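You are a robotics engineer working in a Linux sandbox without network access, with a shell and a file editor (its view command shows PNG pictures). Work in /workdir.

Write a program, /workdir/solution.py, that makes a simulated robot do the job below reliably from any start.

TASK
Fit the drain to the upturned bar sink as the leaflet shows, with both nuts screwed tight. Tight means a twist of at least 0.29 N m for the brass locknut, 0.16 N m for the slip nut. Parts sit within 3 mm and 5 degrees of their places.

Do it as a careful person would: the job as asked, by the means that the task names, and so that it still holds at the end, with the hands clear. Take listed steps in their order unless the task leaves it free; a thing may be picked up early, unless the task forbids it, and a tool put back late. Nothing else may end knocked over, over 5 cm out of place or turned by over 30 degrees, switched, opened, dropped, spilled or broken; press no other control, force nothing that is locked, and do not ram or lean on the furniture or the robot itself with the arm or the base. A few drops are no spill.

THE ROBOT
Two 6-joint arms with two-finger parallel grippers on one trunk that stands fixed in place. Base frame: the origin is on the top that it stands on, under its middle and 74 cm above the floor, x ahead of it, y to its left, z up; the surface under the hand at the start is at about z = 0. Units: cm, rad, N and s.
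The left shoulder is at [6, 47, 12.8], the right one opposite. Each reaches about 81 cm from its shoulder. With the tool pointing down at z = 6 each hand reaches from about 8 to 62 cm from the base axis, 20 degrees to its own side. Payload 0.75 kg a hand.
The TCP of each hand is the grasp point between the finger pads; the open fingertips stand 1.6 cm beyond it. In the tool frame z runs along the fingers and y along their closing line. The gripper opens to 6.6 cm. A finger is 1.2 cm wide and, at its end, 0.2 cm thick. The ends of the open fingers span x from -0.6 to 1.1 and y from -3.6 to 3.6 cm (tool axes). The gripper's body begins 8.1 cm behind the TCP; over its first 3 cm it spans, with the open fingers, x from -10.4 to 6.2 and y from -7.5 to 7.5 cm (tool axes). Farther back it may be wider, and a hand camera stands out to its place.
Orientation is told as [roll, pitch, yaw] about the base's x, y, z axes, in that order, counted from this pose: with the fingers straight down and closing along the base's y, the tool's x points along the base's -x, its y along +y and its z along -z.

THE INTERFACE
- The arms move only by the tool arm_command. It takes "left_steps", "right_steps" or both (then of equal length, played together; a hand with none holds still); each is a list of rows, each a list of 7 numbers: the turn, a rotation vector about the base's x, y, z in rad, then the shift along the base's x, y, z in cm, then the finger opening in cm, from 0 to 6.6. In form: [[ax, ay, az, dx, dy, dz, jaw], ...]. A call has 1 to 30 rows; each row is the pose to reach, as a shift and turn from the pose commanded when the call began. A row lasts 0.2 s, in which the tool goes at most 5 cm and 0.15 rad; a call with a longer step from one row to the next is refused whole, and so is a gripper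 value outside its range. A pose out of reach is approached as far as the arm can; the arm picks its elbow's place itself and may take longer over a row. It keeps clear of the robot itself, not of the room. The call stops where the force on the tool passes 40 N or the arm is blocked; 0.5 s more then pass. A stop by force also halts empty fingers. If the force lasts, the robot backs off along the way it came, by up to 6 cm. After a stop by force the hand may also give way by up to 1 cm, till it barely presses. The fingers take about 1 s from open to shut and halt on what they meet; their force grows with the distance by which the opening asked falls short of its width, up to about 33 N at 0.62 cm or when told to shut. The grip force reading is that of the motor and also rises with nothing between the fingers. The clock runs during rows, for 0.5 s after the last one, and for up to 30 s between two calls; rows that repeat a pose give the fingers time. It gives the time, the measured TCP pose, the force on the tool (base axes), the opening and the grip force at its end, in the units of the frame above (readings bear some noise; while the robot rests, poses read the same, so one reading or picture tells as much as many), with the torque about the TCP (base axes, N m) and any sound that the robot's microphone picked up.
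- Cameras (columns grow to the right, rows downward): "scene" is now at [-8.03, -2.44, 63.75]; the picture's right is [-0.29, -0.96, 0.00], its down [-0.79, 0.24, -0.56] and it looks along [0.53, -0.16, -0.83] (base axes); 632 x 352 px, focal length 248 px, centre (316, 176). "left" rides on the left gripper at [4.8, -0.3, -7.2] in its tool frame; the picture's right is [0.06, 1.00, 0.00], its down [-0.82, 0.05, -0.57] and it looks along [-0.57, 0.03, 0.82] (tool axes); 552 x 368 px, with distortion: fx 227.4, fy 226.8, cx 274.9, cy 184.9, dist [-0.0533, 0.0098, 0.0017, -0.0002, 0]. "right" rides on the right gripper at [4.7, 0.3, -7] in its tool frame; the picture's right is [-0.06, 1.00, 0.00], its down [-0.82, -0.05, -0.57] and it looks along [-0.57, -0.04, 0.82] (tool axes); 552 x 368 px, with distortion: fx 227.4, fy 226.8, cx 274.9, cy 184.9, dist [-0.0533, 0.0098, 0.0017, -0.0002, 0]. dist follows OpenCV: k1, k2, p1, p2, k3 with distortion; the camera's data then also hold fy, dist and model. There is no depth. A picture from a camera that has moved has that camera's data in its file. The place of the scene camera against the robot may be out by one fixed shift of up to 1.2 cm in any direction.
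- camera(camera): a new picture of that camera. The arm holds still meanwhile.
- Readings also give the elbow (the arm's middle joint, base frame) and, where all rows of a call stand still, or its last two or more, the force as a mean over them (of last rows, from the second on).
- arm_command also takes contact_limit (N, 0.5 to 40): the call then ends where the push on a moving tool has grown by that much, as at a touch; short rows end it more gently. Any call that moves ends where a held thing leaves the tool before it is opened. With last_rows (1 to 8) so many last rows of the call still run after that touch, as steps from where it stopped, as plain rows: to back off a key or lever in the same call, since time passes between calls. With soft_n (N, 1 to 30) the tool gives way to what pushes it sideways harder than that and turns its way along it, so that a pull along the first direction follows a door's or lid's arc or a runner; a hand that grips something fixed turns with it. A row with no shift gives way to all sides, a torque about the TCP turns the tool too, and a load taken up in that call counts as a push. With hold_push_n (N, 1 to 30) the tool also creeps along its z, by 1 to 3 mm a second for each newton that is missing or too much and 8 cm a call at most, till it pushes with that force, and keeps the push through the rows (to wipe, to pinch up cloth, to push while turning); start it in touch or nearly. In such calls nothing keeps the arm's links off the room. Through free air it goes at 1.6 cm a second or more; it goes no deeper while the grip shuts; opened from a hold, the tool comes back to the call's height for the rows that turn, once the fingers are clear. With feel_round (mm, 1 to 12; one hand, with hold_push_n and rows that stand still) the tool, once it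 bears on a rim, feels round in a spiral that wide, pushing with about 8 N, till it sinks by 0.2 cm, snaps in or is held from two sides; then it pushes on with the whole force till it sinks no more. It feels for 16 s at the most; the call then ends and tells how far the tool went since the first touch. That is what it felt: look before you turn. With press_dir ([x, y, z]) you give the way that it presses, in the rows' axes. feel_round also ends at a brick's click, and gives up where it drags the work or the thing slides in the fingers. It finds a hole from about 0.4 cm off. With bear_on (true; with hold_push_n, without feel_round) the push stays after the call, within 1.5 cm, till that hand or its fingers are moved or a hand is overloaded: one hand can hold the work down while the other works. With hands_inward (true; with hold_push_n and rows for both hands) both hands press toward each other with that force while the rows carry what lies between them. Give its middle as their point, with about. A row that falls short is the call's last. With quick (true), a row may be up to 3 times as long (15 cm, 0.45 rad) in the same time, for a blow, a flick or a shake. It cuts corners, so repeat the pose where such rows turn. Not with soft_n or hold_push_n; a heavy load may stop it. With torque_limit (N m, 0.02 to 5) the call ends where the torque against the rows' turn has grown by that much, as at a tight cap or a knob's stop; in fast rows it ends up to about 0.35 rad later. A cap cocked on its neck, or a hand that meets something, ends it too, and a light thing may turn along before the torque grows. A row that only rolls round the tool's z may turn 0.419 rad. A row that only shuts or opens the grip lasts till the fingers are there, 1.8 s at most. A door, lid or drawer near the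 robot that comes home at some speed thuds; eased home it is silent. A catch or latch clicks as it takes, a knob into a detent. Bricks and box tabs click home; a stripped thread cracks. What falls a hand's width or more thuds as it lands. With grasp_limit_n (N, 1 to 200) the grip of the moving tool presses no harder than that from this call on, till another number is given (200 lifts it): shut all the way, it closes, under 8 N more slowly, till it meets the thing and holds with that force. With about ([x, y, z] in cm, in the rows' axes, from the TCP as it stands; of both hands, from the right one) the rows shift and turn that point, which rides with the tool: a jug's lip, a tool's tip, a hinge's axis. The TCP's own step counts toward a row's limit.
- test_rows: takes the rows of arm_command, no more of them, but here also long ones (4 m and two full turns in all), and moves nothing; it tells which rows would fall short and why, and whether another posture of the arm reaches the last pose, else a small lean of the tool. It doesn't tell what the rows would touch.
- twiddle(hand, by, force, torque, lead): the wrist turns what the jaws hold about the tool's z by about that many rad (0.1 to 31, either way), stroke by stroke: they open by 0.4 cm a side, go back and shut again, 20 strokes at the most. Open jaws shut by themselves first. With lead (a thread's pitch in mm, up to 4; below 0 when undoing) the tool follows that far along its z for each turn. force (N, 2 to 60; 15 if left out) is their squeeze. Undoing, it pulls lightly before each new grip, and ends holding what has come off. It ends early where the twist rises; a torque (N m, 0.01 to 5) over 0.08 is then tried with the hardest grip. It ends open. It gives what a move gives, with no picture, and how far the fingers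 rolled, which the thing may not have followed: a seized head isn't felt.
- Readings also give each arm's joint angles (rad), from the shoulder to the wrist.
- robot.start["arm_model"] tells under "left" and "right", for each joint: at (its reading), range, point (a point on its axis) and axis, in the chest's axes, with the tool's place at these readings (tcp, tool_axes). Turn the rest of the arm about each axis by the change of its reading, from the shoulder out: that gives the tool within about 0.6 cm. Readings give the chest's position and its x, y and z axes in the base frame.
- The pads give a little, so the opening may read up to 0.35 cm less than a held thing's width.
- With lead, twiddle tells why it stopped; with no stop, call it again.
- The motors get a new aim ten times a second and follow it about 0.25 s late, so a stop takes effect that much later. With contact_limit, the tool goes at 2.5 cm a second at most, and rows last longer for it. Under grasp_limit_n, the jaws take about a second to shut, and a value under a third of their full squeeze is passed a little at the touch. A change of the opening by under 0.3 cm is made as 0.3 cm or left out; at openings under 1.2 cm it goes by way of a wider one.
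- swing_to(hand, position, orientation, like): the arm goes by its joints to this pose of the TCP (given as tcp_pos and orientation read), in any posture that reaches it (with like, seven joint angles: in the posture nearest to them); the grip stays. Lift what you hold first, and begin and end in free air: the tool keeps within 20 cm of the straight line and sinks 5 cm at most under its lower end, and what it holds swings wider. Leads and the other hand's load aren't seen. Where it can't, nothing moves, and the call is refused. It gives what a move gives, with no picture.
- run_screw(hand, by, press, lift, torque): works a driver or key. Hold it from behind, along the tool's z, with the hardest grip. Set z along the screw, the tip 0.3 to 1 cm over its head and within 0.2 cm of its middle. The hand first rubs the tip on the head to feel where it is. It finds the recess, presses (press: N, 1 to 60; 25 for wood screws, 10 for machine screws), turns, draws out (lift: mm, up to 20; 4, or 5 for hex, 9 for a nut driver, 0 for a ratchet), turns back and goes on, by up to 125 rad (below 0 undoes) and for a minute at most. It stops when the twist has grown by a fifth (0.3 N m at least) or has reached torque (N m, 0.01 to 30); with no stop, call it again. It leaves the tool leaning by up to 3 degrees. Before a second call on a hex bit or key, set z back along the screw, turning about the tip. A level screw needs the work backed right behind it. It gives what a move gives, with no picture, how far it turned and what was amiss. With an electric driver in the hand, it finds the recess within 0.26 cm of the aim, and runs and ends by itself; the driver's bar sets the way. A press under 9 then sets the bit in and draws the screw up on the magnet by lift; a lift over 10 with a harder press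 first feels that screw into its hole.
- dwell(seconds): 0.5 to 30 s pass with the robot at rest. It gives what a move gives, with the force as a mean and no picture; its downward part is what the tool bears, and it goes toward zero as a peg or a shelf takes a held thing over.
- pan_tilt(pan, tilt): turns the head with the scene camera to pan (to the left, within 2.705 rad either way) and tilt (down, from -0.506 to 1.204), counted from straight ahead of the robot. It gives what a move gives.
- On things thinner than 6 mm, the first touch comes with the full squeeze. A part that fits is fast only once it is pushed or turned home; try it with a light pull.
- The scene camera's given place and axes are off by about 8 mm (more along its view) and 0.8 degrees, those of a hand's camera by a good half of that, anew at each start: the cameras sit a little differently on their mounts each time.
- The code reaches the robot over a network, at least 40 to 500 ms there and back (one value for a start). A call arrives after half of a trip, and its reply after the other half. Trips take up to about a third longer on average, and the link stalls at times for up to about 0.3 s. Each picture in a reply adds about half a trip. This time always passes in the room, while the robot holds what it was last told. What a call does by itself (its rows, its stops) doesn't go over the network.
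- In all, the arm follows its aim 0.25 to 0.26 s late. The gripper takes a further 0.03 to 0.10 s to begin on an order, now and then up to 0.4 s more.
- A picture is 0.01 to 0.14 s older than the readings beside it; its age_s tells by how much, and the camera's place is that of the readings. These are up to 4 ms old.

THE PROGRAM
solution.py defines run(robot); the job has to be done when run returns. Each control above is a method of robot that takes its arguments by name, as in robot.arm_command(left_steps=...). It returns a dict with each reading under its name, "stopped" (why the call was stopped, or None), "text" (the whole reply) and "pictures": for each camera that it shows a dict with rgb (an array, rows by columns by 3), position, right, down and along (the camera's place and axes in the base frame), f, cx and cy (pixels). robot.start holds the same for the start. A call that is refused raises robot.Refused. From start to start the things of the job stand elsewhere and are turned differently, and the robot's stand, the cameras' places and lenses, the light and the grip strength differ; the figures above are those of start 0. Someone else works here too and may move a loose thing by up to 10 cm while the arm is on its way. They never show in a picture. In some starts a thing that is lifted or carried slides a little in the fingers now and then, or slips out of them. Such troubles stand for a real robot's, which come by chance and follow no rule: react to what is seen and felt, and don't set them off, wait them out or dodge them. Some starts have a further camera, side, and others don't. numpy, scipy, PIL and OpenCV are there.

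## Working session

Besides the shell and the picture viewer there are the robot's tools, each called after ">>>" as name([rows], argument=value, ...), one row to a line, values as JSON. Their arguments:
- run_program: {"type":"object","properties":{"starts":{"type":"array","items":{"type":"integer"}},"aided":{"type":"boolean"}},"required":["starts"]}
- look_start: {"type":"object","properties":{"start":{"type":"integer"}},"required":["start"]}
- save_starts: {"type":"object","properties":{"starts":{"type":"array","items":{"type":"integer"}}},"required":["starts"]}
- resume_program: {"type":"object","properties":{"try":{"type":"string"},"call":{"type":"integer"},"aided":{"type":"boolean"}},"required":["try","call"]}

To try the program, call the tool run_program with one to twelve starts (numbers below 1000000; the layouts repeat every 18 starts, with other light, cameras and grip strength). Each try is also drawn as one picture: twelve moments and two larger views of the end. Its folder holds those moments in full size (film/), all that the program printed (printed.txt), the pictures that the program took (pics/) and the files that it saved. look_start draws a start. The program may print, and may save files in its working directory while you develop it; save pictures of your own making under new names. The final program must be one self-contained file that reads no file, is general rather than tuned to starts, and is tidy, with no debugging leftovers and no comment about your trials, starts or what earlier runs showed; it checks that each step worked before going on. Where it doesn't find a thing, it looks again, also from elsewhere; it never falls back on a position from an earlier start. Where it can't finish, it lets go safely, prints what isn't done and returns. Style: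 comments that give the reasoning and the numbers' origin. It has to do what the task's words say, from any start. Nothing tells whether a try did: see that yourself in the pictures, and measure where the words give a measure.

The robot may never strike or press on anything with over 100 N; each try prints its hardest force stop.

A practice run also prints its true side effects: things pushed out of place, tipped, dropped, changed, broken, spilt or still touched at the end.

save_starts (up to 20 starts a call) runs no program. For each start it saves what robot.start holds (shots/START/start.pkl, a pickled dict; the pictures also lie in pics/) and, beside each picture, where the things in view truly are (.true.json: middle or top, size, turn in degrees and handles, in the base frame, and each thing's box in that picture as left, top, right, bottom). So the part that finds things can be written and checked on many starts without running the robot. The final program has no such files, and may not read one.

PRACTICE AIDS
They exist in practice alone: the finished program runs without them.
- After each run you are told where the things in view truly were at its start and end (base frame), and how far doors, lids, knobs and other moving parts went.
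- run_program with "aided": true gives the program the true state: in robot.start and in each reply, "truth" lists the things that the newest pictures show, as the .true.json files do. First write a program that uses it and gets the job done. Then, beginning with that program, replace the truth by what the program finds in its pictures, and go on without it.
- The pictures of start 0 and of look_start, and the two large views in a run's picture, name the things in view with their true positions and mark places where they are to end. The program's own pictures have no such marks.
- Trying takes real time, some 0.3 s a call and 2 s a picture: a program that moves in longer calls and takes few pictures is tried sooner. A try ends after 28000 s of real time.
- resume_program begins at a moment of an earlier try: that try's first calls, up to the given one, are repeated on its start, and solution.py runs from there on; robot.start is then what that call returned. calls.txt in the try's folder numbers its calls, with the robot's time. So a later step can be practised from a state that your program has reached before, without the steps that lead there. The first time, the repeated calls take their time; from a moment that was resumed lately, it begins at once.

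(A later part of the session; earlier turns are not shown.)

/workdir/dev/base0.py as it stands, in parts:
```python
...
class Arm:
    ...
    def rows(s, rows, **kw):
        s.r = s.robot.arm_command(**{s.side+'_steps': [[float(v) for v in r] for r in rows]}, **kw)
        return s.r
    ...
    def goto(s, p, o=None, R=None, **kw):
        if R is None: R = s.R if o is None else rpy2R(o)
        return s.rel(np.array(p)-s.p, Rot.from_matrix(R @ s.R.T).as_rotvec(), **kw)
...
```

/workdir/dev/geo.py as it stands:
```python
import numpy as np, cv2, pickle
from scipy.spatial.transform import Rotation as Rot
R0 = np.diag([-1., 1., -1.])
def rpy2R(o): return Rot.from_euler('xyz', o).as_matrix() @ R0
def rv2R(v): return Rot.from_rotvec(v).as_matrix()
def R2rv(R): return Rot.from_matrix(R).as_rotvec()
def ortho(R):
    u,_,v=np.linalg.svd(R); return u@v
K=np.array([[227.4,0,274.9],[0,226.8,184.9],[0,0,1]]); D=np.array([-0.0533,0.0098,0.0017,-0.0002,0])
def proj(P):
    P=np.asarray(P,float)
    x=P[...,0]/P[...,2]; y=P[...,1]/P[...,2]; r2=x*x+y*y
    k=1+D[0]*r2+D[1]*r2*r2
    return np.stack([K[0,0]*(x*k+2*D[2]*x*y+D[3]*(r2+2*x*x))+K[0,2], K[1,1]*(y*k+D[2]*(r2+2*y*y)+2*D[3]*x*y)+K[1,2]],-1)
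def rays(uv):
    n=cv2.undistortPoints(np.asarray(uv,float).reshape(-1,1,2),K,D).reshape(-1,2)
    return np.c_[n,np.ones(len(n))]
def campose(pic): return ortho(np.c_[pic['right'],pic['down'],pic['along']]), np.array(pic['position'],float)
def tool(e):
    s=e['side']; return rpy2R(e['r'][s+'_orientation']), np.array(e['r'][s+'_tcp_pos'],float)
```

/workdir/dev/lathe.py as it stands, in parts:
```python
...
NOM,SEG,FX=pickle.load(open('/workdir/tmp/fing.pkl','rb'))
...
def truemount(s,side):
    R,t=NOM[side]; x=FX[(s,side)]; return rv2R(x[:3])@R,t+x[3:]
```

View /workdir/tmp/m.png

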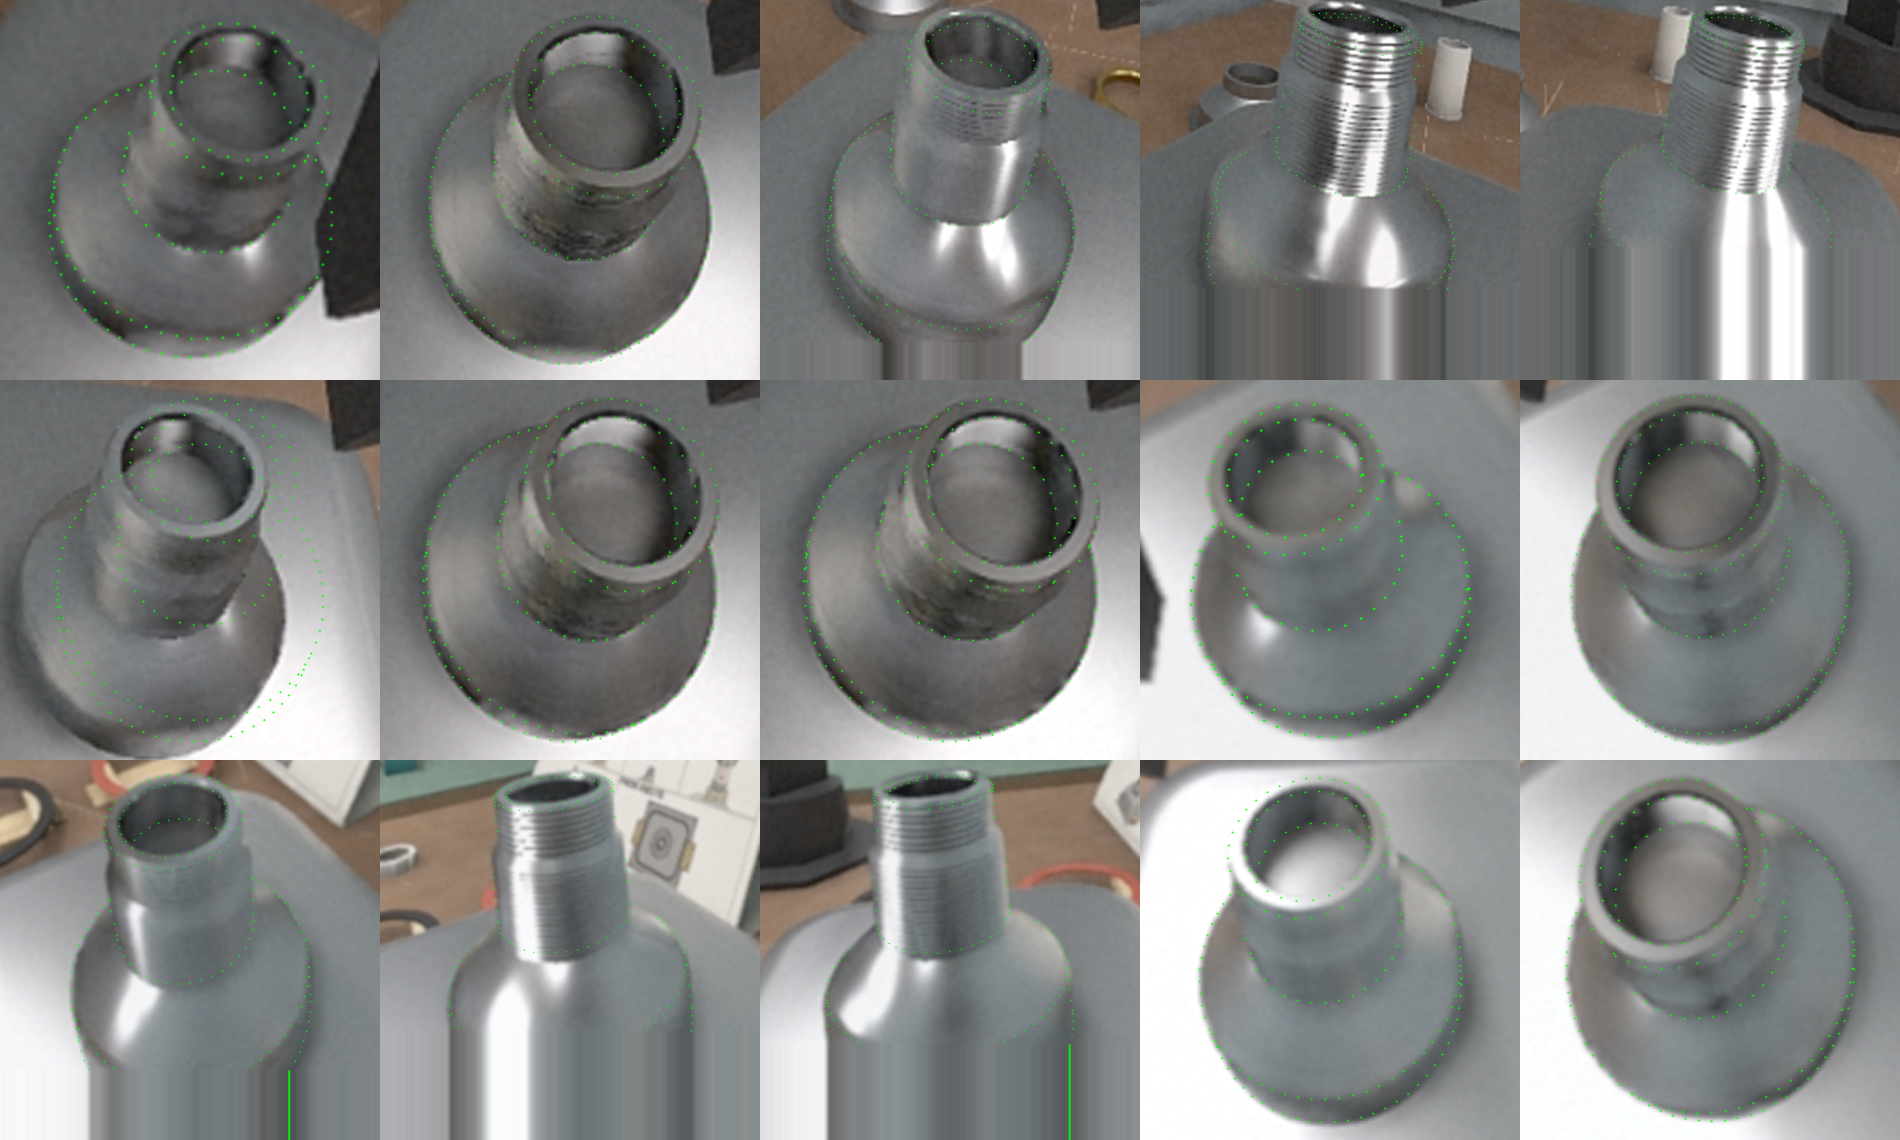

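```bash
cd /workdir; cat > dev/t4.py <<'EOF'
import sys; sys.path.insert(0,'/workdir/dev')
from lathe import *
from scipy.optimize import least_squares
np.set_printoptions(precision=3,suppress=True,linewidth=200)
cams,objs,PROF=pickle.load(open('/workdir/tmp/ba2.pkl','rb'))
J6=[0,1,3,4,5,6]
def make(am):
    at=np.array(am['at'])[J6]; pt=np.array(am['point'])[J6]+[0,0,12.8]; ax=np.array(am['axis'])[J6]; ax/=np.linalg.norm(ax,axis=1)[:,None]
    Rt=ortho(np.array(am['tool_axes']).T); tcp=np.array(am['tcp'])+[0,0,12.8]
    def fk(q):
        R=np.eye(3); t=np.zeros(3); P=[];A=[]
        for k in range(6):
            P.append(R@pt[k]+t); A.append(R@ax[k]); Rk=rv2R(ax[k]*(q[k]-at[k])); t=t+R@(pt[k]-Rk@pt[k]); R=R@Rk
        return R@Rt,R@tcp+t,np.array(P),np.array(A)
    return fk
if __name__=='__main__':
  for s in (1,14):
    st=pickle.load(open(f'/workdir/shots/{s}/start.pkl','rb'))
    for side in ('left','right'):
        fk=make(st['arm_model'][side]); cs=[c for c in cams if c['s']==s and c['e'].get('side')==side and (c['n']>40 or len(c['vis'])>=2) and c['e']['tag']!='fing']
        Q=np.array([c['e']['r'][side+'_joint angles'] for c in cs])[:,J6]
        Rn,tn=NOM[side]; Rm,tm=truemount(s,side)
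        read=[(lambda R,C:(R@Rn.T,C-R@Rn.T@tn))(*campose(c['e']['pic'])) for c in cs]
        d=np.array([np.r_[fk(q)[1]-r[1],tool(c['e'])[1]-r[1]] for q,r,c in zip(Q,read,cs)]); print(s,side,len(cs),'fk-camread',d.mean(0),d.std(0))
        def grav(q):
            R,t,P,A=fk(q); com=[(P[1]+P[2])/2,(P[2]+P[4])/2,P[4]+(t-P[4])*0.45]; m=[0.8,0.8,0.9]; g=np.zeros(6)
            for k,links in ((1,[0,1,2]),(2,[1,2]),(3,[2]),(4,[2])): g[k]=sum(np.cross(com[l]-P[k],[0,0,-m[l]*.0981])@A[k] for l in links)
            return g
        G=np.array([grav(q) for q in Q]); F0=[fk(q) for q in Q]
        def model(x,i,src):
            R,t,_,_=fk(Q[i]+x[:6]+np.r_[0,x[6:10],0]*G[i]); R0_,t0=F0[i][:2]
            Rr,tr=read[i] if src==0 else (tool(cs[i]['e']) if src==1 else (R0_,t0))
            Rb=rv2R(x[10:13]); Rt=Rb@R@R0_.T@Rr; tt=Rb@(t-t0+tr-F0[i][2][0])+F0[i][2][0]+x[13:16]
            return Rt@rv2R(x[16:19])@Rm,tt+Rt@(tm+x[19:22])
        for name,sg in (('off',[.1]*6+[1e-5]*4+[1e-5]*3+[1e-4]*3+[.002]*3+[.03]*3),('off+grav',[.1]*6+[.02]*4+[1e-5]*3+[1e-4]*3+[.002]*3+[.03]*3),('off+grav+baset',[.1]*6+[.02]*4+[1e-5]*3+[2]*3+[.002]*3+[.03]*3),('off+grav+toolt',[.1]*6+[.02]*4+[1e-5]*3+[1e-4]*3+[.002]*3+[2]*3),('off+grav+base',[.1]*6+[.02]*4+[.03]*3+[2]*3+[.002]*3+[.03]*3),('all',[.1]*6+[.02]*4+[.03]*3+[2]*3+[.03]*3+[2]*3)):
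          for src in ((0,1) if name=='all' else (0,)):
            def res(x):
                o=[]
                for i,c in enumerate(cs):
                    R,C=model(x,i,src); o.append(np.r_[np.degrees(R2rv(R@c['R'].T))/0.15,(C-c['C'])/0.06])
                return np.r_[np.ravel(o),x/np.array(sg)]
            r=least_squares(res,np.zeros(22),loss='soft_l1',x_scale=np.array(sg),max_nfev=25); e=r.fun[:-22].reshape(-1,6)*([.15]*3+[.06]*3); x=r.x
            print('  ',name,src,'mad',1.48*np.median(np.abs(e),0),'dq',np.degrees(x[:6]).round(2),'c',np.degrees(x[6:10]).round(2),'base',np.degrees(x[10:13]).round(2),x[13:16].round(2),'mount',np.degrees(x[16:19]).round(2),x[19:].round(2))
EOF
time python3 dev/t4.py
```

```text
1 left 23 fk-camread [ 0.06  -0.029 -0.016  0.049 -0.03  -0.014] [0.036 0.032 0.029 0.029 0.029 0.024]
   off 0 mad [0.053 0.126 0.137 0.08  0.043 0.045] dq [ 0.38  0.16 -0.15 -0.51  0.28 -1.51] c [ 0. -0.  0.  0.] base [ 0. -0.  0.] [-0. -0. -0.] mount [0.02 0.04 0.  ] [-0.1 -0.  -0. ]
   off+grav 0 mad [0.055 0.144 0.139 0.064 0.048 0.035] dq [ 0.39  0.01 -0.97 -0.51  0.3  -1.51] c [ 0.03  0.22  0.09 -0.16] base [ 0. -0.  0.] [-0. -0. -0.] mount [ 0.03  0.05 -0.01] [-0.11  0.    0.  ]
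   off+grav+baset 0 mad [0.055 0.105 0.14  0.044 0.035 0.035] dq [ 0.03  0.27 -0.79 -0.56  0.42 -1.89] c [ 0.01  0.09 -0.05 -0.03] base [ 0. -0. -0.] [-0.23 -0.11 -0.09] mount [ 0.07  0.05 -0.03] [-0.09  0.03 -0.  ]
   off+grav+toolt 0 mad [0.055 0.146 0.137 0.062 0.048 0.034] dq [ 0.4  -0.02 -1.11 -0.51  0.37 -1.49] c [ 0.04  0.24  0.17 -0.14] base [ 0. -0.  0.] [-0. -0. -0.] mount [0.03 0.04 0.  ] [-0.13  0.01  0.04]
   off+grav+base 0 mad [0.04  0.085 0.067 0.047 0.032 0.028] dq [-0.26  0.68 -0.58 -0.14  0.25 -2.02] c [-0.03  0.09  0.1  -0.04] base [ 0.11 -0.62 -0.13] [-0.04  0.01 -0.01] mount [ 0.15  0.06 -0.03] [-0.1   0.03 -0.  ]
   all 0 mad [0.056 0.092 0.056 0.04  0.03  0.027] dq [-0.2   0.69 -0.5  -0.12  0.2  -1.77] c [-0.03  0.08 -0.   -0.13] base [ 0.12 -0.65 -0.08] [-0.04  0.04 -0.1 ] mount [0.17 0.08 0.21] [-0.12  0.06 -0.1 ]
   all 1 mad [0.066 0.085 0.054 0.026 0.043 0.035] dq [-0.14  0.75 -0.79 -0.06  0.13 -1.89] c [-0.03  0.15 -1.   -0.56] base [ 0.1  -0.74  0.03] [-0.1   0.08 -0.1 ] mount [0.14 0.1  0.14] [-0.12  0.07 -0.11]
1 right 18 fk-camread [ 0.06   0.048 -0.001  0.07   0.041  0.003] [0.025 0.03  0.036 0.025 0.023 0.03 ]
   off 0 mad [0.137 0.089 0.068 0.07  0.062 0.032] dq [-0.18 -0.74  0.75  0.45 -0.97 -3.99] c [ 0. -0. -0.  0.] base [ 0. -0. -0.] [-0. -0. -0.] mount [-0.09 -0.05 -0.02] [-0.02  0.02  0.08]
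   off+grav 0 mad [0.065 0.108 0.065 0.057 0.054 0.036] dq [-0.18 -0.8   1.6   0.43 -1.04 -3.98] c [ 0.01 -0.21 -0.24  0.28] base [ 0.  0. -0.] [-0. -0. -0.] mount [-0.11 -0.04 -0.02] [-0.02  0.03  0.06]
   off+grav+baset 0 mad [0.109 0.106 0.078 0.07  0.055 0.05 ] dq [-0.26 -0.48  1.37  0.45 -1.1  -4.05] c [-0.01 -0.2  -0.33  0.22] base [ 0.  0. -0.] [-0.12 -0.1   0.  ] mount [-0.11 -0.03 -0.03] [-0.05  0.03  0.03]
   off+grav+toolt 0 mad [0.08  0.12  0.062 0.074 0.052 0.025] dq [-0.24 -0.9   1.15  0.44 -0.93 -4.06] c [ 0.02 -0.11 -0.15  0.22] base [ 0.  0. -0.] [-0. -0. -0.] mount [-0.12 -0.04 -0.  ] [-0.04  0.07  0.13]
   off+grav+base 0 mad [0.108 0.119 0.059 0.068 0.048 0.044] dq [ 0.06 -0.43  0.7   0.24 -0.9  -4.  ] c [ 0.04 -0.05 -0.1   0.33] base [ 0.55 -0.08 -0.23] [-0.1   0.09 -0.15] mount [-0.07  0.03 -0.02] [-0.04  0.03  0.01]
   all 0 mad [0.137 0.125 0.05  0.078 0.043 0.038] dq [ 0.03 -0.48  0.56  0.3  -0.91 -3.8 ] c [ 0.04  0.01 -0.01  0.27] base [ 0.51 -0.13 -0.2 ] [-0.05  0.04 -0.07] mount [-0.1   0.03 -0.21] [-0.07  0.05  0.1 ]
   all 1 mad [0.154 0.111 0.111 0.103 0.032 0.059] dq [-0.06 -0.39  0.36  0.26 -0.85 -3.74] c [ 0.03  0.05 -0.15  0.15] base [ 0.59 -0.28 -0.09] [-0.06  0.05 -0.21] mount [-0.12  0.09 -0.26] [-0.05  0.05  0.01]
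14 left 20 fk-camread [-0.014  0.056 -0.003 -0.01   0.057  0.002] [0.042 0.047 0.047 0.039 0.049 0.04 ]
   off 0 mad [0.046 0.063 0.04  0.032 0.044 0.035] dq [-2.27  0.71 -0.88  2.76  2.63  1.12] c [-0.  0. -0. -0.] base [-0.  0.  0.] [ 0.  0. -0.] mount [ 0.16  0.03 -0.03] [-0.09  0.06  0.01]
   off+grav 0 mad [0.072 0.074 0.044 0.035 0.043 0.028] dq [-2.27  1.23 -0.58  2.77  2.58  1.12] c [-0.14 -0.07 -1.01 -0.15] base [-0.  0.  0.] [0. 0. 0.] mount [ 0.17  0.04 -0.03] [-0.09  0.06 -0.  ]
   off+grav+baset 0 mad [0.047 0.038 0.033 0.02  0.024 0.019] dq [-0.91 -0.59  0.54  2.86  2.68  2.5 ] c [ 0.01 -0.07 -0.11  0.14] base [ 0. -0.  0.] [ 0.97  0.22 -0.06] mount [ 0.14  0.03 -0.02] [-0.09  0.05 -0.  ]
   off+grav+toolt 0 mad [0.072 0.067 0.045 0.024 0.037 0.028] dq [-2.25  1.22 -0.15  2.77  2.43  1.16] c [-0.15 -0.13 -1.05 -0.22] base [-0.  0.  0.] [ 0.  0. -0.] mount [ 0.17  0.04 -0.  ] [-0.11  0.07 -0.08]
   off+grav+base 0 mad [0.054 0.04  0.022 0.021 0.023 0.018] dq [-0.81 -0.47  0.4   3.03  2.66  2.43] c [-0.   -0.01 -0.08  0.15] base [ 0.08 -0.19  0.16] [ 1.03  0.26 -0.04] mount [ 0.15  0.03 -0.02] [-0.09  0.05 -0.  ]
   all 0 mad [0.041 0.038 0.026 0.014 0.021 0.016] dq [-0.81 -0.46  0.54  3.05  2.63  2.06] c [-0.01 -0.05 -0.19  0.06] base [ 0.13 -0.19  0.17] [ 1.02  0.28 -0.14] mount [ 0.17  0.04 -0.39] [-0.11  0.03 -0.11]
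   all 1 mad [0.077 0.094 0.099 0.028 0.032 0.026] dq [-0.88 -0.44 -1.28  3.02  2.46  2.26] c [ 0.03  0.44 -1.82 -1.26] base [ 0.02 -0.15  0.05] [ 0.97  0.24 -0.06] mount [ 0.15  0.06 -0.25] [-0.1   0.05 -0.12]
14 right 20 fk-camread [-0.025  0.055  0.001 -0.033  0.047 -0.003] [0.06  0.037 0.043 0.058 0.038 0.039]
   off 0 mad [0.143 0.142 0.056 0.074 0.064 0.173] dq [-0.19 -0.79  0.75  1.3  -0.82  1.36] c [ 0. -0.  0. -0.] base [ 0. -0. -0.] [-0. -0. -0.] mount [ 0.02 -0.15 -0.03] [0.01 0.03 0.07]
   off+grav 0 mad [0.142 0.16  0.06  0.117 0.087 0.058] dq [-0.2  -1.14 -0.79  1.3  -0.72  1.35] c [ 0.07  0.39 -0.08 -0.69] base [ 0. -0. -0.] [-0. -0. -0.] mount [ 0.02 -0.14 -0.02] [0.01 0.03 0.11]
   off+grav+baset 0 mad [0.139 0.165 0.056 0.051 0.051 0.05 ] dq [-0.25 -0.81 -1.8   1.33 -0.4   1.32] c [ 0.06  0.49 -0.28 -0.87] base [-0. -0. -0.] [-0.11 -0.08 -0.3 ] mount [ 0.04 -0.06 -0.03] [-0.03  0.03 -0.01]
   off+grav+toolt 0 mad [0.153 0.179 0.065 0.112 0.074 0.045] dq [-0.25 -1.15 -1.24  1.31 -0.58  1.29] c [ 0.07  0.47  0.   -0.68] base [ 0. -0. -0.] [-0. -0. -0.] mount [ 0.03 -0.13  0.  ] [0.01 0.06 0.2 ]
   off+grav+base 0 mad [0.129 0.13  0.076 0.049 0.054 0.049] dq [-0.08 -0.69 -1.82  1.45 -0.38  1.34] c [ 0.05  0.52 -0.33 -1.03] base [ 0.05 -0.25 -0.18] [-0.01 -0.09 -0.32] mount [ 0.02 -0.07 -0.03] [-0.03  0.03 -0.01]
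   all 0 mad [0.132 0.13  0.077 0.059 0.041 0.053] dq [-0.11 -0.69 -1.91  1.44 -0.28  1.16] c [ 0.05  0.52 -0.29 -1.06] base [ 0.04 -0.23 -0.21] [-0.04 -0.07 -0.42] mount [ 0.02 -0.08  0.09] [-0.06  0.07 -0.06]
   all 1 mad [0.127 0.089 0.12  0.074 0.052 0.084] dq [-0.13 -0.84 -2.18  1.3  -0.14  1.2 ] c [ 0.07  0.58 -0.58 -1.23] base [ 0.12 -0.12 -0.07] [ 0.04 -0.04 -0.58] mount [ 0.   -0.05  0.17] [-0.03  0.07 -0.19]
real	0m40.817s
user	0m40.877s
sys	0m0.096s
```

```bash
cd /workdir; python3 - <<'EOF'
import sys; sys.path.insert(0,'/workdir/dev')
from lathe import *
np.set_printoptions(precision=4,suppress=True,linewidth=200)
L=pickle.load(open('/workdir/runs/005_start14/log.pkl','rb'))['log']
for e in L[:10]:
    Rc,C=campose(e['pic']); Rn,tn=NOM[e['side']]; R=Rc@Rn.T
    print(C-R@tn,Rot.from_matrix(R@R0).as_euler('xyz'),tool(e)[1],e['r'][e['side']+'_orientation'])
st=pickle.load(open('/workdir/shots/14/start.pkl','rb'))
from t4 import make
for s in (0,1,14):
  st=pickle.load(open(f'/workdir/shots/{s}/start.pkl','rb'))
  for side in ('left','right'):
    R,t,P,A=make(st['arm_model'][side])(np.zeros(6)); print(side,R.round(4).tolist(),t,P.round(2).tolist(),A.round(4).tolist())
EOF
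cat > dev/e4.py <<'EOF'
import sys; sys.path.insert(0,'/workdir/dev')
from t4 import make, J6
from geo import rv2R,R2rv
def run(robot):
    np.set_printoptions(precision=4,suppress=True,linewidth=200)
    A=Arm(robot,'right'); fk=make(robot.start['arm_model']['right'])
    L=Arm(robot,'left'); L.goto([25,40,33],[0,0,0])
    print(robot.test_rows(right_steps=[[0,0,0,60,0,0,6.6]])['text'])
    LOG=[]
    for q0 in (np.array([1.1,0.45,0.85,0,1.6,0]),np.array([0.5,-0.3,2.1,0,1.35,0])):
        R,t,_,_=fk(q0)
        r=robot.swing_to(hand='right',position=[float(v) for v in t],orientation=[float(v) for v in Rot.from_matrix(R@R0).as_euler('xyz')])
        A.r=r; print(r['text']); print(t,np.array(r['right_joint angles'])[J6]-q0)
        cur=q0.copy()
        def go(qs):
            nonlocal cur
            Rc,tc,_,_=fk(cur); rows=[]
            for q in qs:
                R,t,_,_=fk(q); rows.append(list(R2rv(R@Rc.T))+list(t-tc)+[6.6])
            A.rows(rows); cur=qs[-1].copy(); m=np.array(A.r['right_joint angles'])[J6]
            LOG.append((cur,m,A.r['right_contact_force'],A.r['right_wrist_torque'],A.r['right_tcp_pos']))
            print(((cur-q0)*1000).round(),((m-q0)*1000).round(),A.r['right_contact_force'],A.r['t'])
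        for k in list(range(0,31,3))+list(range(27,-31,-3))+list(range(-27,1,3))+[0,0,0]:
            go([q0+k*0.001])
        print('big')
        for sg in (1,-1,1,-1):
            go([q0+sg*0.03,q0+sg*0.06,q0+sg*0.06]); go([q0+sg*0.03,q0]); go([q0])
        print('dither')
        for sg in (1,-1,1,-1):
            go([q0+sg*0.03,q0+sg*0.06]); go([q0+sg*(-1)**(k//2)*0.025*(1-k/24) for k in range(24)]+[q0])
    pickle.dump(LOG,open('log.pkl','wb'))
EOF
cat dev/base0.py dev/e4.py > solution.py
```

```text
[27.8069 40.3117 32.8933] [ 0.0022 -0.6959 -0.0052] [27.76 40.35 32.9 ] [0.003, -0.697, -0.007]
[27.8202 40.295  32.8707] [ 0.0019 -0.7016 -0.0021] [27.77 40.33 32.88] [0.002, -0.704, -0.002]
[27.7487 40.1593 32.8367] [-0.0015 -0.7    -0.0094] [27.73 40.19 32.84] [0.0, -0.702, -0.01]
[27.7218 40.1299 32.7922] [-0.0043 -0.6971 -0.0094] [27.7  40.16 32.79] [-0.004, -0.698, -0.01]
[27.8178 40.2752 32.8665] [ 0.0037 -0.7047 -0.0036] [27.79 40.33 32.89] [0.005, -0.707, -0.005]
[ 28.1965 -34.9921  33.2285] [-0.0009 -0.7077  0.0031] [ 28.17 -34.93  33.26] [0.0, -0.709, 0.002]
[ 28.2114 -34.9966  33.2275] [-0.0021 -0.7099  0.0024] [ 28.18 -34.95  33.24] [-0.002, -0.712, 0.002]
[ 28.1969 -35.0071  33.2097] [-0.0039 -0.7126  0.0015] [ 28.2  -34.98  33.23] [-0.003, -0.714, 0.0]
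[ 28.1649 -34.9844  33.1521] [-0.0029 -0.7117  0.0009] [ 28.17 -34.95  33.16] [-0.002, -0.712, 0.0]
[ 28.1505 -34.9899  33.1893] [ 0.0025 -0.7139 -0.0007] [ 28.14 -34.94  33.21] [0.003, -0.716, -0.002]
left [[1.0, 0.0007, -0.0008], [-0.0007, 1.0, -0.0], [0.0008, 0.0, 1.0]] [11.936 47.003 92.769] [[6.0, 47.0, 8.0], [6.0, 47.0, 12.8], [11.96, 47.0, 42.8], [11.95, 47.0, 62.79], [11.95, 47.0, 72.8], [11.95, 47.0, 83.28]] [[0.0, 0.0, -1.0], [-0.0, 1.0, 0.0], [-0.0, 1.0, -0.0], [0.0001, 0.0, -1.0], [-0.0, 1.0, -0.0], [-0.0, 0.0, -1.0]]
right [[1.0, -0.0006, -0.0007], [0.0006, 1.0, 0.0], [0.0007, -0.0, 1.0]] [ 11.955 -46.998  92.778] [[6.0, -47.0, 8.0], [6.0, -47.0, 12.8], [11.95, -47.0, 42.8], [11.96, -47.0, 62.81], [11.96, -46.99, 72.8], [11.96, -47.0, 83.28]] [[0.0, 0.0, 1.0], [0.0001, 1.0, 0.0], [0.0001, 1.0, -0.0], [0.0001, 0.0, 1.0], [0.0001, 1.0, -0.0], [0.0001, 0.0, 1.0]]
left [[1.0, 0.0007, -0.0008], [-0.0007, 1.0, 0.0], [0.0008, -0.0, 1.0]] [11.942 47.005 92.782] [[6.0, 47.0, 8.0], [6.0, 47.0, 12.8], [11.95, 47.0, 42.8], [11.95, 47.0, 62.8], [11.95, 47.0, 72.81], [11.95, 47.0, 83.28]] [[0.0, 0.0, -1.0], [0.0, 1.0, 0.0], [0.0, 1.0, -0.0], [0.0001, -0.0, -1.0], [-0.0, 1.0, -0.0], [0.0, -0.0, -1.0]]
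right [[1.0, -0.0009, -0.0008], [0.0009, 1.0, -0.0], [0.0008, 0.0, 1.0]] [ 11.952 -47.     92.783] [[6.0, -47.0, 8.0], [6.0, -47.0, 12.8], [11.95, -47.0, 42.81], [11.96, -47.0, 62.81], [11.96, -47.0, 72.81], [11.95, -47.0, 83.28]] [[0.0, 0.0, 1.0], [-0.0, 1.0, 0.0], [-0.0, 1.0, 0.0], [-0.0, 0.0, 1.0], [-0.0001, 1.0, 0.0], [0.0, -0.0, 1.0]]
left [[1.0, 0.0007, -0.0009], [-0.0007, 1.0, -0.0], [0.0009, 0.0, 1.0]] [11.952 47.001 92.783] [[6.0, 47.0, 8.0], [6.0, 47.0, 12.8], [11.95, 47.0, 42.81], [11.95, 47.0, 62.8], [11.96, 47.0, 72.81], [11.96, 47.0, 83.28]] [[0.0, 0.0, -1.0], [-0.0, 1.0, 0.0], [-0.0, 1.0, -0.0], [0.0, -0.0, -1.0], [-0.0, 1.0, 0.0], [0.0001, 0.0001, -1.0]]
right [[1.0, -0.0007, -0.0009], [0.0007, 1.0, -0.0], [0.0009, 0.0, 1.0]] [ 11.954 -47.004  92.785] [[6.0, -47.0, 8.0], [6.0, -47.0, 12.8], [11.95, -47.0, 42.81], [11.96, -47.0, 62.81], [11.96, -47.0, 72.81], [11.96, -47.0, 83.28]] [[0.0, 0.0, 1.0], [0.0001, 1.0, 0.0], [0.0001, 1.0, 0.0], [-0.0001, 0.0, 1.0], [0.0, 1.0, -0.0], [-0.0001, -0.0, 1.0]]
```

>>> run_program(starts=[14], aided=true)

```text
start 14: the program crashed; ended at 71 s after 61 calls; force stops 0; side effects: none; picture: runs/006_start14/film.png
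truly, at the start (base frame, cm): rubber gasket middle [22.0, 27.5, 1.8], turned -90.0 degrees; friction ring middle [37.0, 27.5, 1.7], turned -90.0 degrees; pressure cup middle [45.9, -23.2, 2.6], turned 176.0 degrees; sealing washer middle [1.6, -23.5, 0.8], turned -14.0 degrees; flanged tailpiece middle [32.0, -42.4, 4.0], turned 81.0 degrees; brass locknut middle [23.7, -24.7, 0.6], turned 92.0 degrees; slip nut middle [26.2, 46.9, 0.8], turned -48.0 degrees; drain leaflet middle [54.9, 33.7, 13.3], turned -88.0 degrees
truly, at the end (base frame, cm): rubber gasket middle [22.0, 27.5, 1.8], turned -90.0 degrees; friction ring middle [37.0, 27.5, 1.7], turned -90.0 degrees; pressure cup middle [45.9, -23.2, 2.6], turned 176.0 degrees; sealing washer middle [1.6, -23.5, 0.8], turned -14.0 degrees; flanged tailpiece middle [32.0, -42.4, 4.0], turned 81.0 degrees; brass locknut middle [23.7, -24.7, 0.6], turned 92.0 degrees; slip nut middle [26.2, 46.9, 0.8], turned -48.0 degrees; drain leaflet middle [54.9, 33.7, 13.3], turned -88.0 degrees
[-6. -6. -6. -6. -6. -6.] [-13.   0.   5.  -5.  -8.  -9.] [-0.5, -0.8, -0.1] 48.0
[-3. -3. -3. -3. -3. -3.] [-11.   0.   9.  -2.  -8.  -7.] [-0.1, -0.2, 0.6] 49.1
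[0. 0. 0. 0. 0. 0.] [-2.  9. 10. -3.  2.  0.] [-1.6, -3.4, -1.9] 50.1
[0. 0. 0. 0. 0. 0.] [-2.  9. 10. -5.  4.  0.] [-1.5, -3.8, -1.7] 51.2
[0. 0. 0. 0. 0. 0.] [-2.  9. 10. -5.  4.  0.] [-1.5, -4.2, -1.9] 52.3
[0. 0. 0. 0. 0. 0.] [-2.  9. 10. -5.  4.  0.] [-1.9, -3.7, -1.5] 53.4
big
[60. 60. 60. 60. 60. 60.] [43. 60. 75. 54. 53. 49.] [1.8, -2.4, 1.5] 54.8
[0. 0. 0. 0. 0. 0.] [-2. 19. 38.  3. -3.  3.] [1.4, 1.8, -1.2] 56.2
[0. 0. 0. 0. 0. 0.] [-2. 14. 38.  2. -8.  3.] [2.0, 3.5, 0.5] 57.3
[-60. -60. -60. -60. -60. -60.] [-62. -29. -42. -58. -55. -56.] [0.6, 1.9, 0.2] 58.8
[0. 0. 0. 0. 0. 0.] [-4.  9.  0. -2.  2. -9.] [0.9, 0.5, 0.8] 60.0
[0. 0. 0. 0. 0. 0.] [-4.  9.  2. -2.  2. -7.] [0.0, 0.1, 1.3] 61.1
[60. 60. 60. 60. 60. 60.] [45. 56. 73. 52. 55. 54.] [2.2, -1.5, 3.9] 62.6
[0. 0. 0. 0. 0. 0.] [ 1. 25. 28.  3.  0.  7.] [0.8, 0.0, -1.0] 63.9
[0. 0. 0. 0. 0. 0.] [ 0. 23. 26.  3.  0.  5.] [-0.1, 1.1, -1.6] 64.9
[-60. -60. -60. -60. -60. -60.] [-58. -38. -23. -59. -68. -59.] [1.5, 2.0, -0.1] 66.5
[0. 0. 0. 0. 0. 0.] [ -4.  -3.  26.  -3. -19.  -7.] [0.4, 0.2, 1.1] 67.8
[0. 0. 0. 0. 0. 0.] [ -4.  -3.  30.   0. -15.  -5.] [-0.1, -1.2, 0.6] 68.8
dither
[60. 60. 60. 60. 60. 60.] [47. 54. 80. 47. 46. 54.] [1.6, 0.0, 2.5] 70.1
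Traceback (most recent call last):
  File "solution.py", line 61, in run
    go([q0+sg*0.03,q0+sg*0.06]); go([q0+sg*(-1)**(k//2)*0.025*(1-k/24) for k in range(24)]+[q0])
                                 ~~^^^^^^^^^^^^^^^^^^^^^^^^^^^^^^^^^^^^^^^^^^^^^^^^^^^^^^^^^^^^^
  File "solution.py", line 51, in go
    A.rows(rows); cur=qs[-1].copy(); m=np.array(A.r['right_joint angles'])[J6]
    ~~~~~~^^^^^^
  File "solution.py", line 15, in rows
    s.r = s.robot.arm_command(**{s.side+'_steps': [[float(v) for v in r] for r in rows]}, **kw)
          ~~~~~~~~~~~~~~~~~~~^^^^^^^^^^^^^^^^^^^^^^^^^^^^^^^^^^^^^^^^^^^^^^^^^^^^^^^^^^^^^^^^^^
Refused: row 3 steps farther than a row can; nothing moved
```

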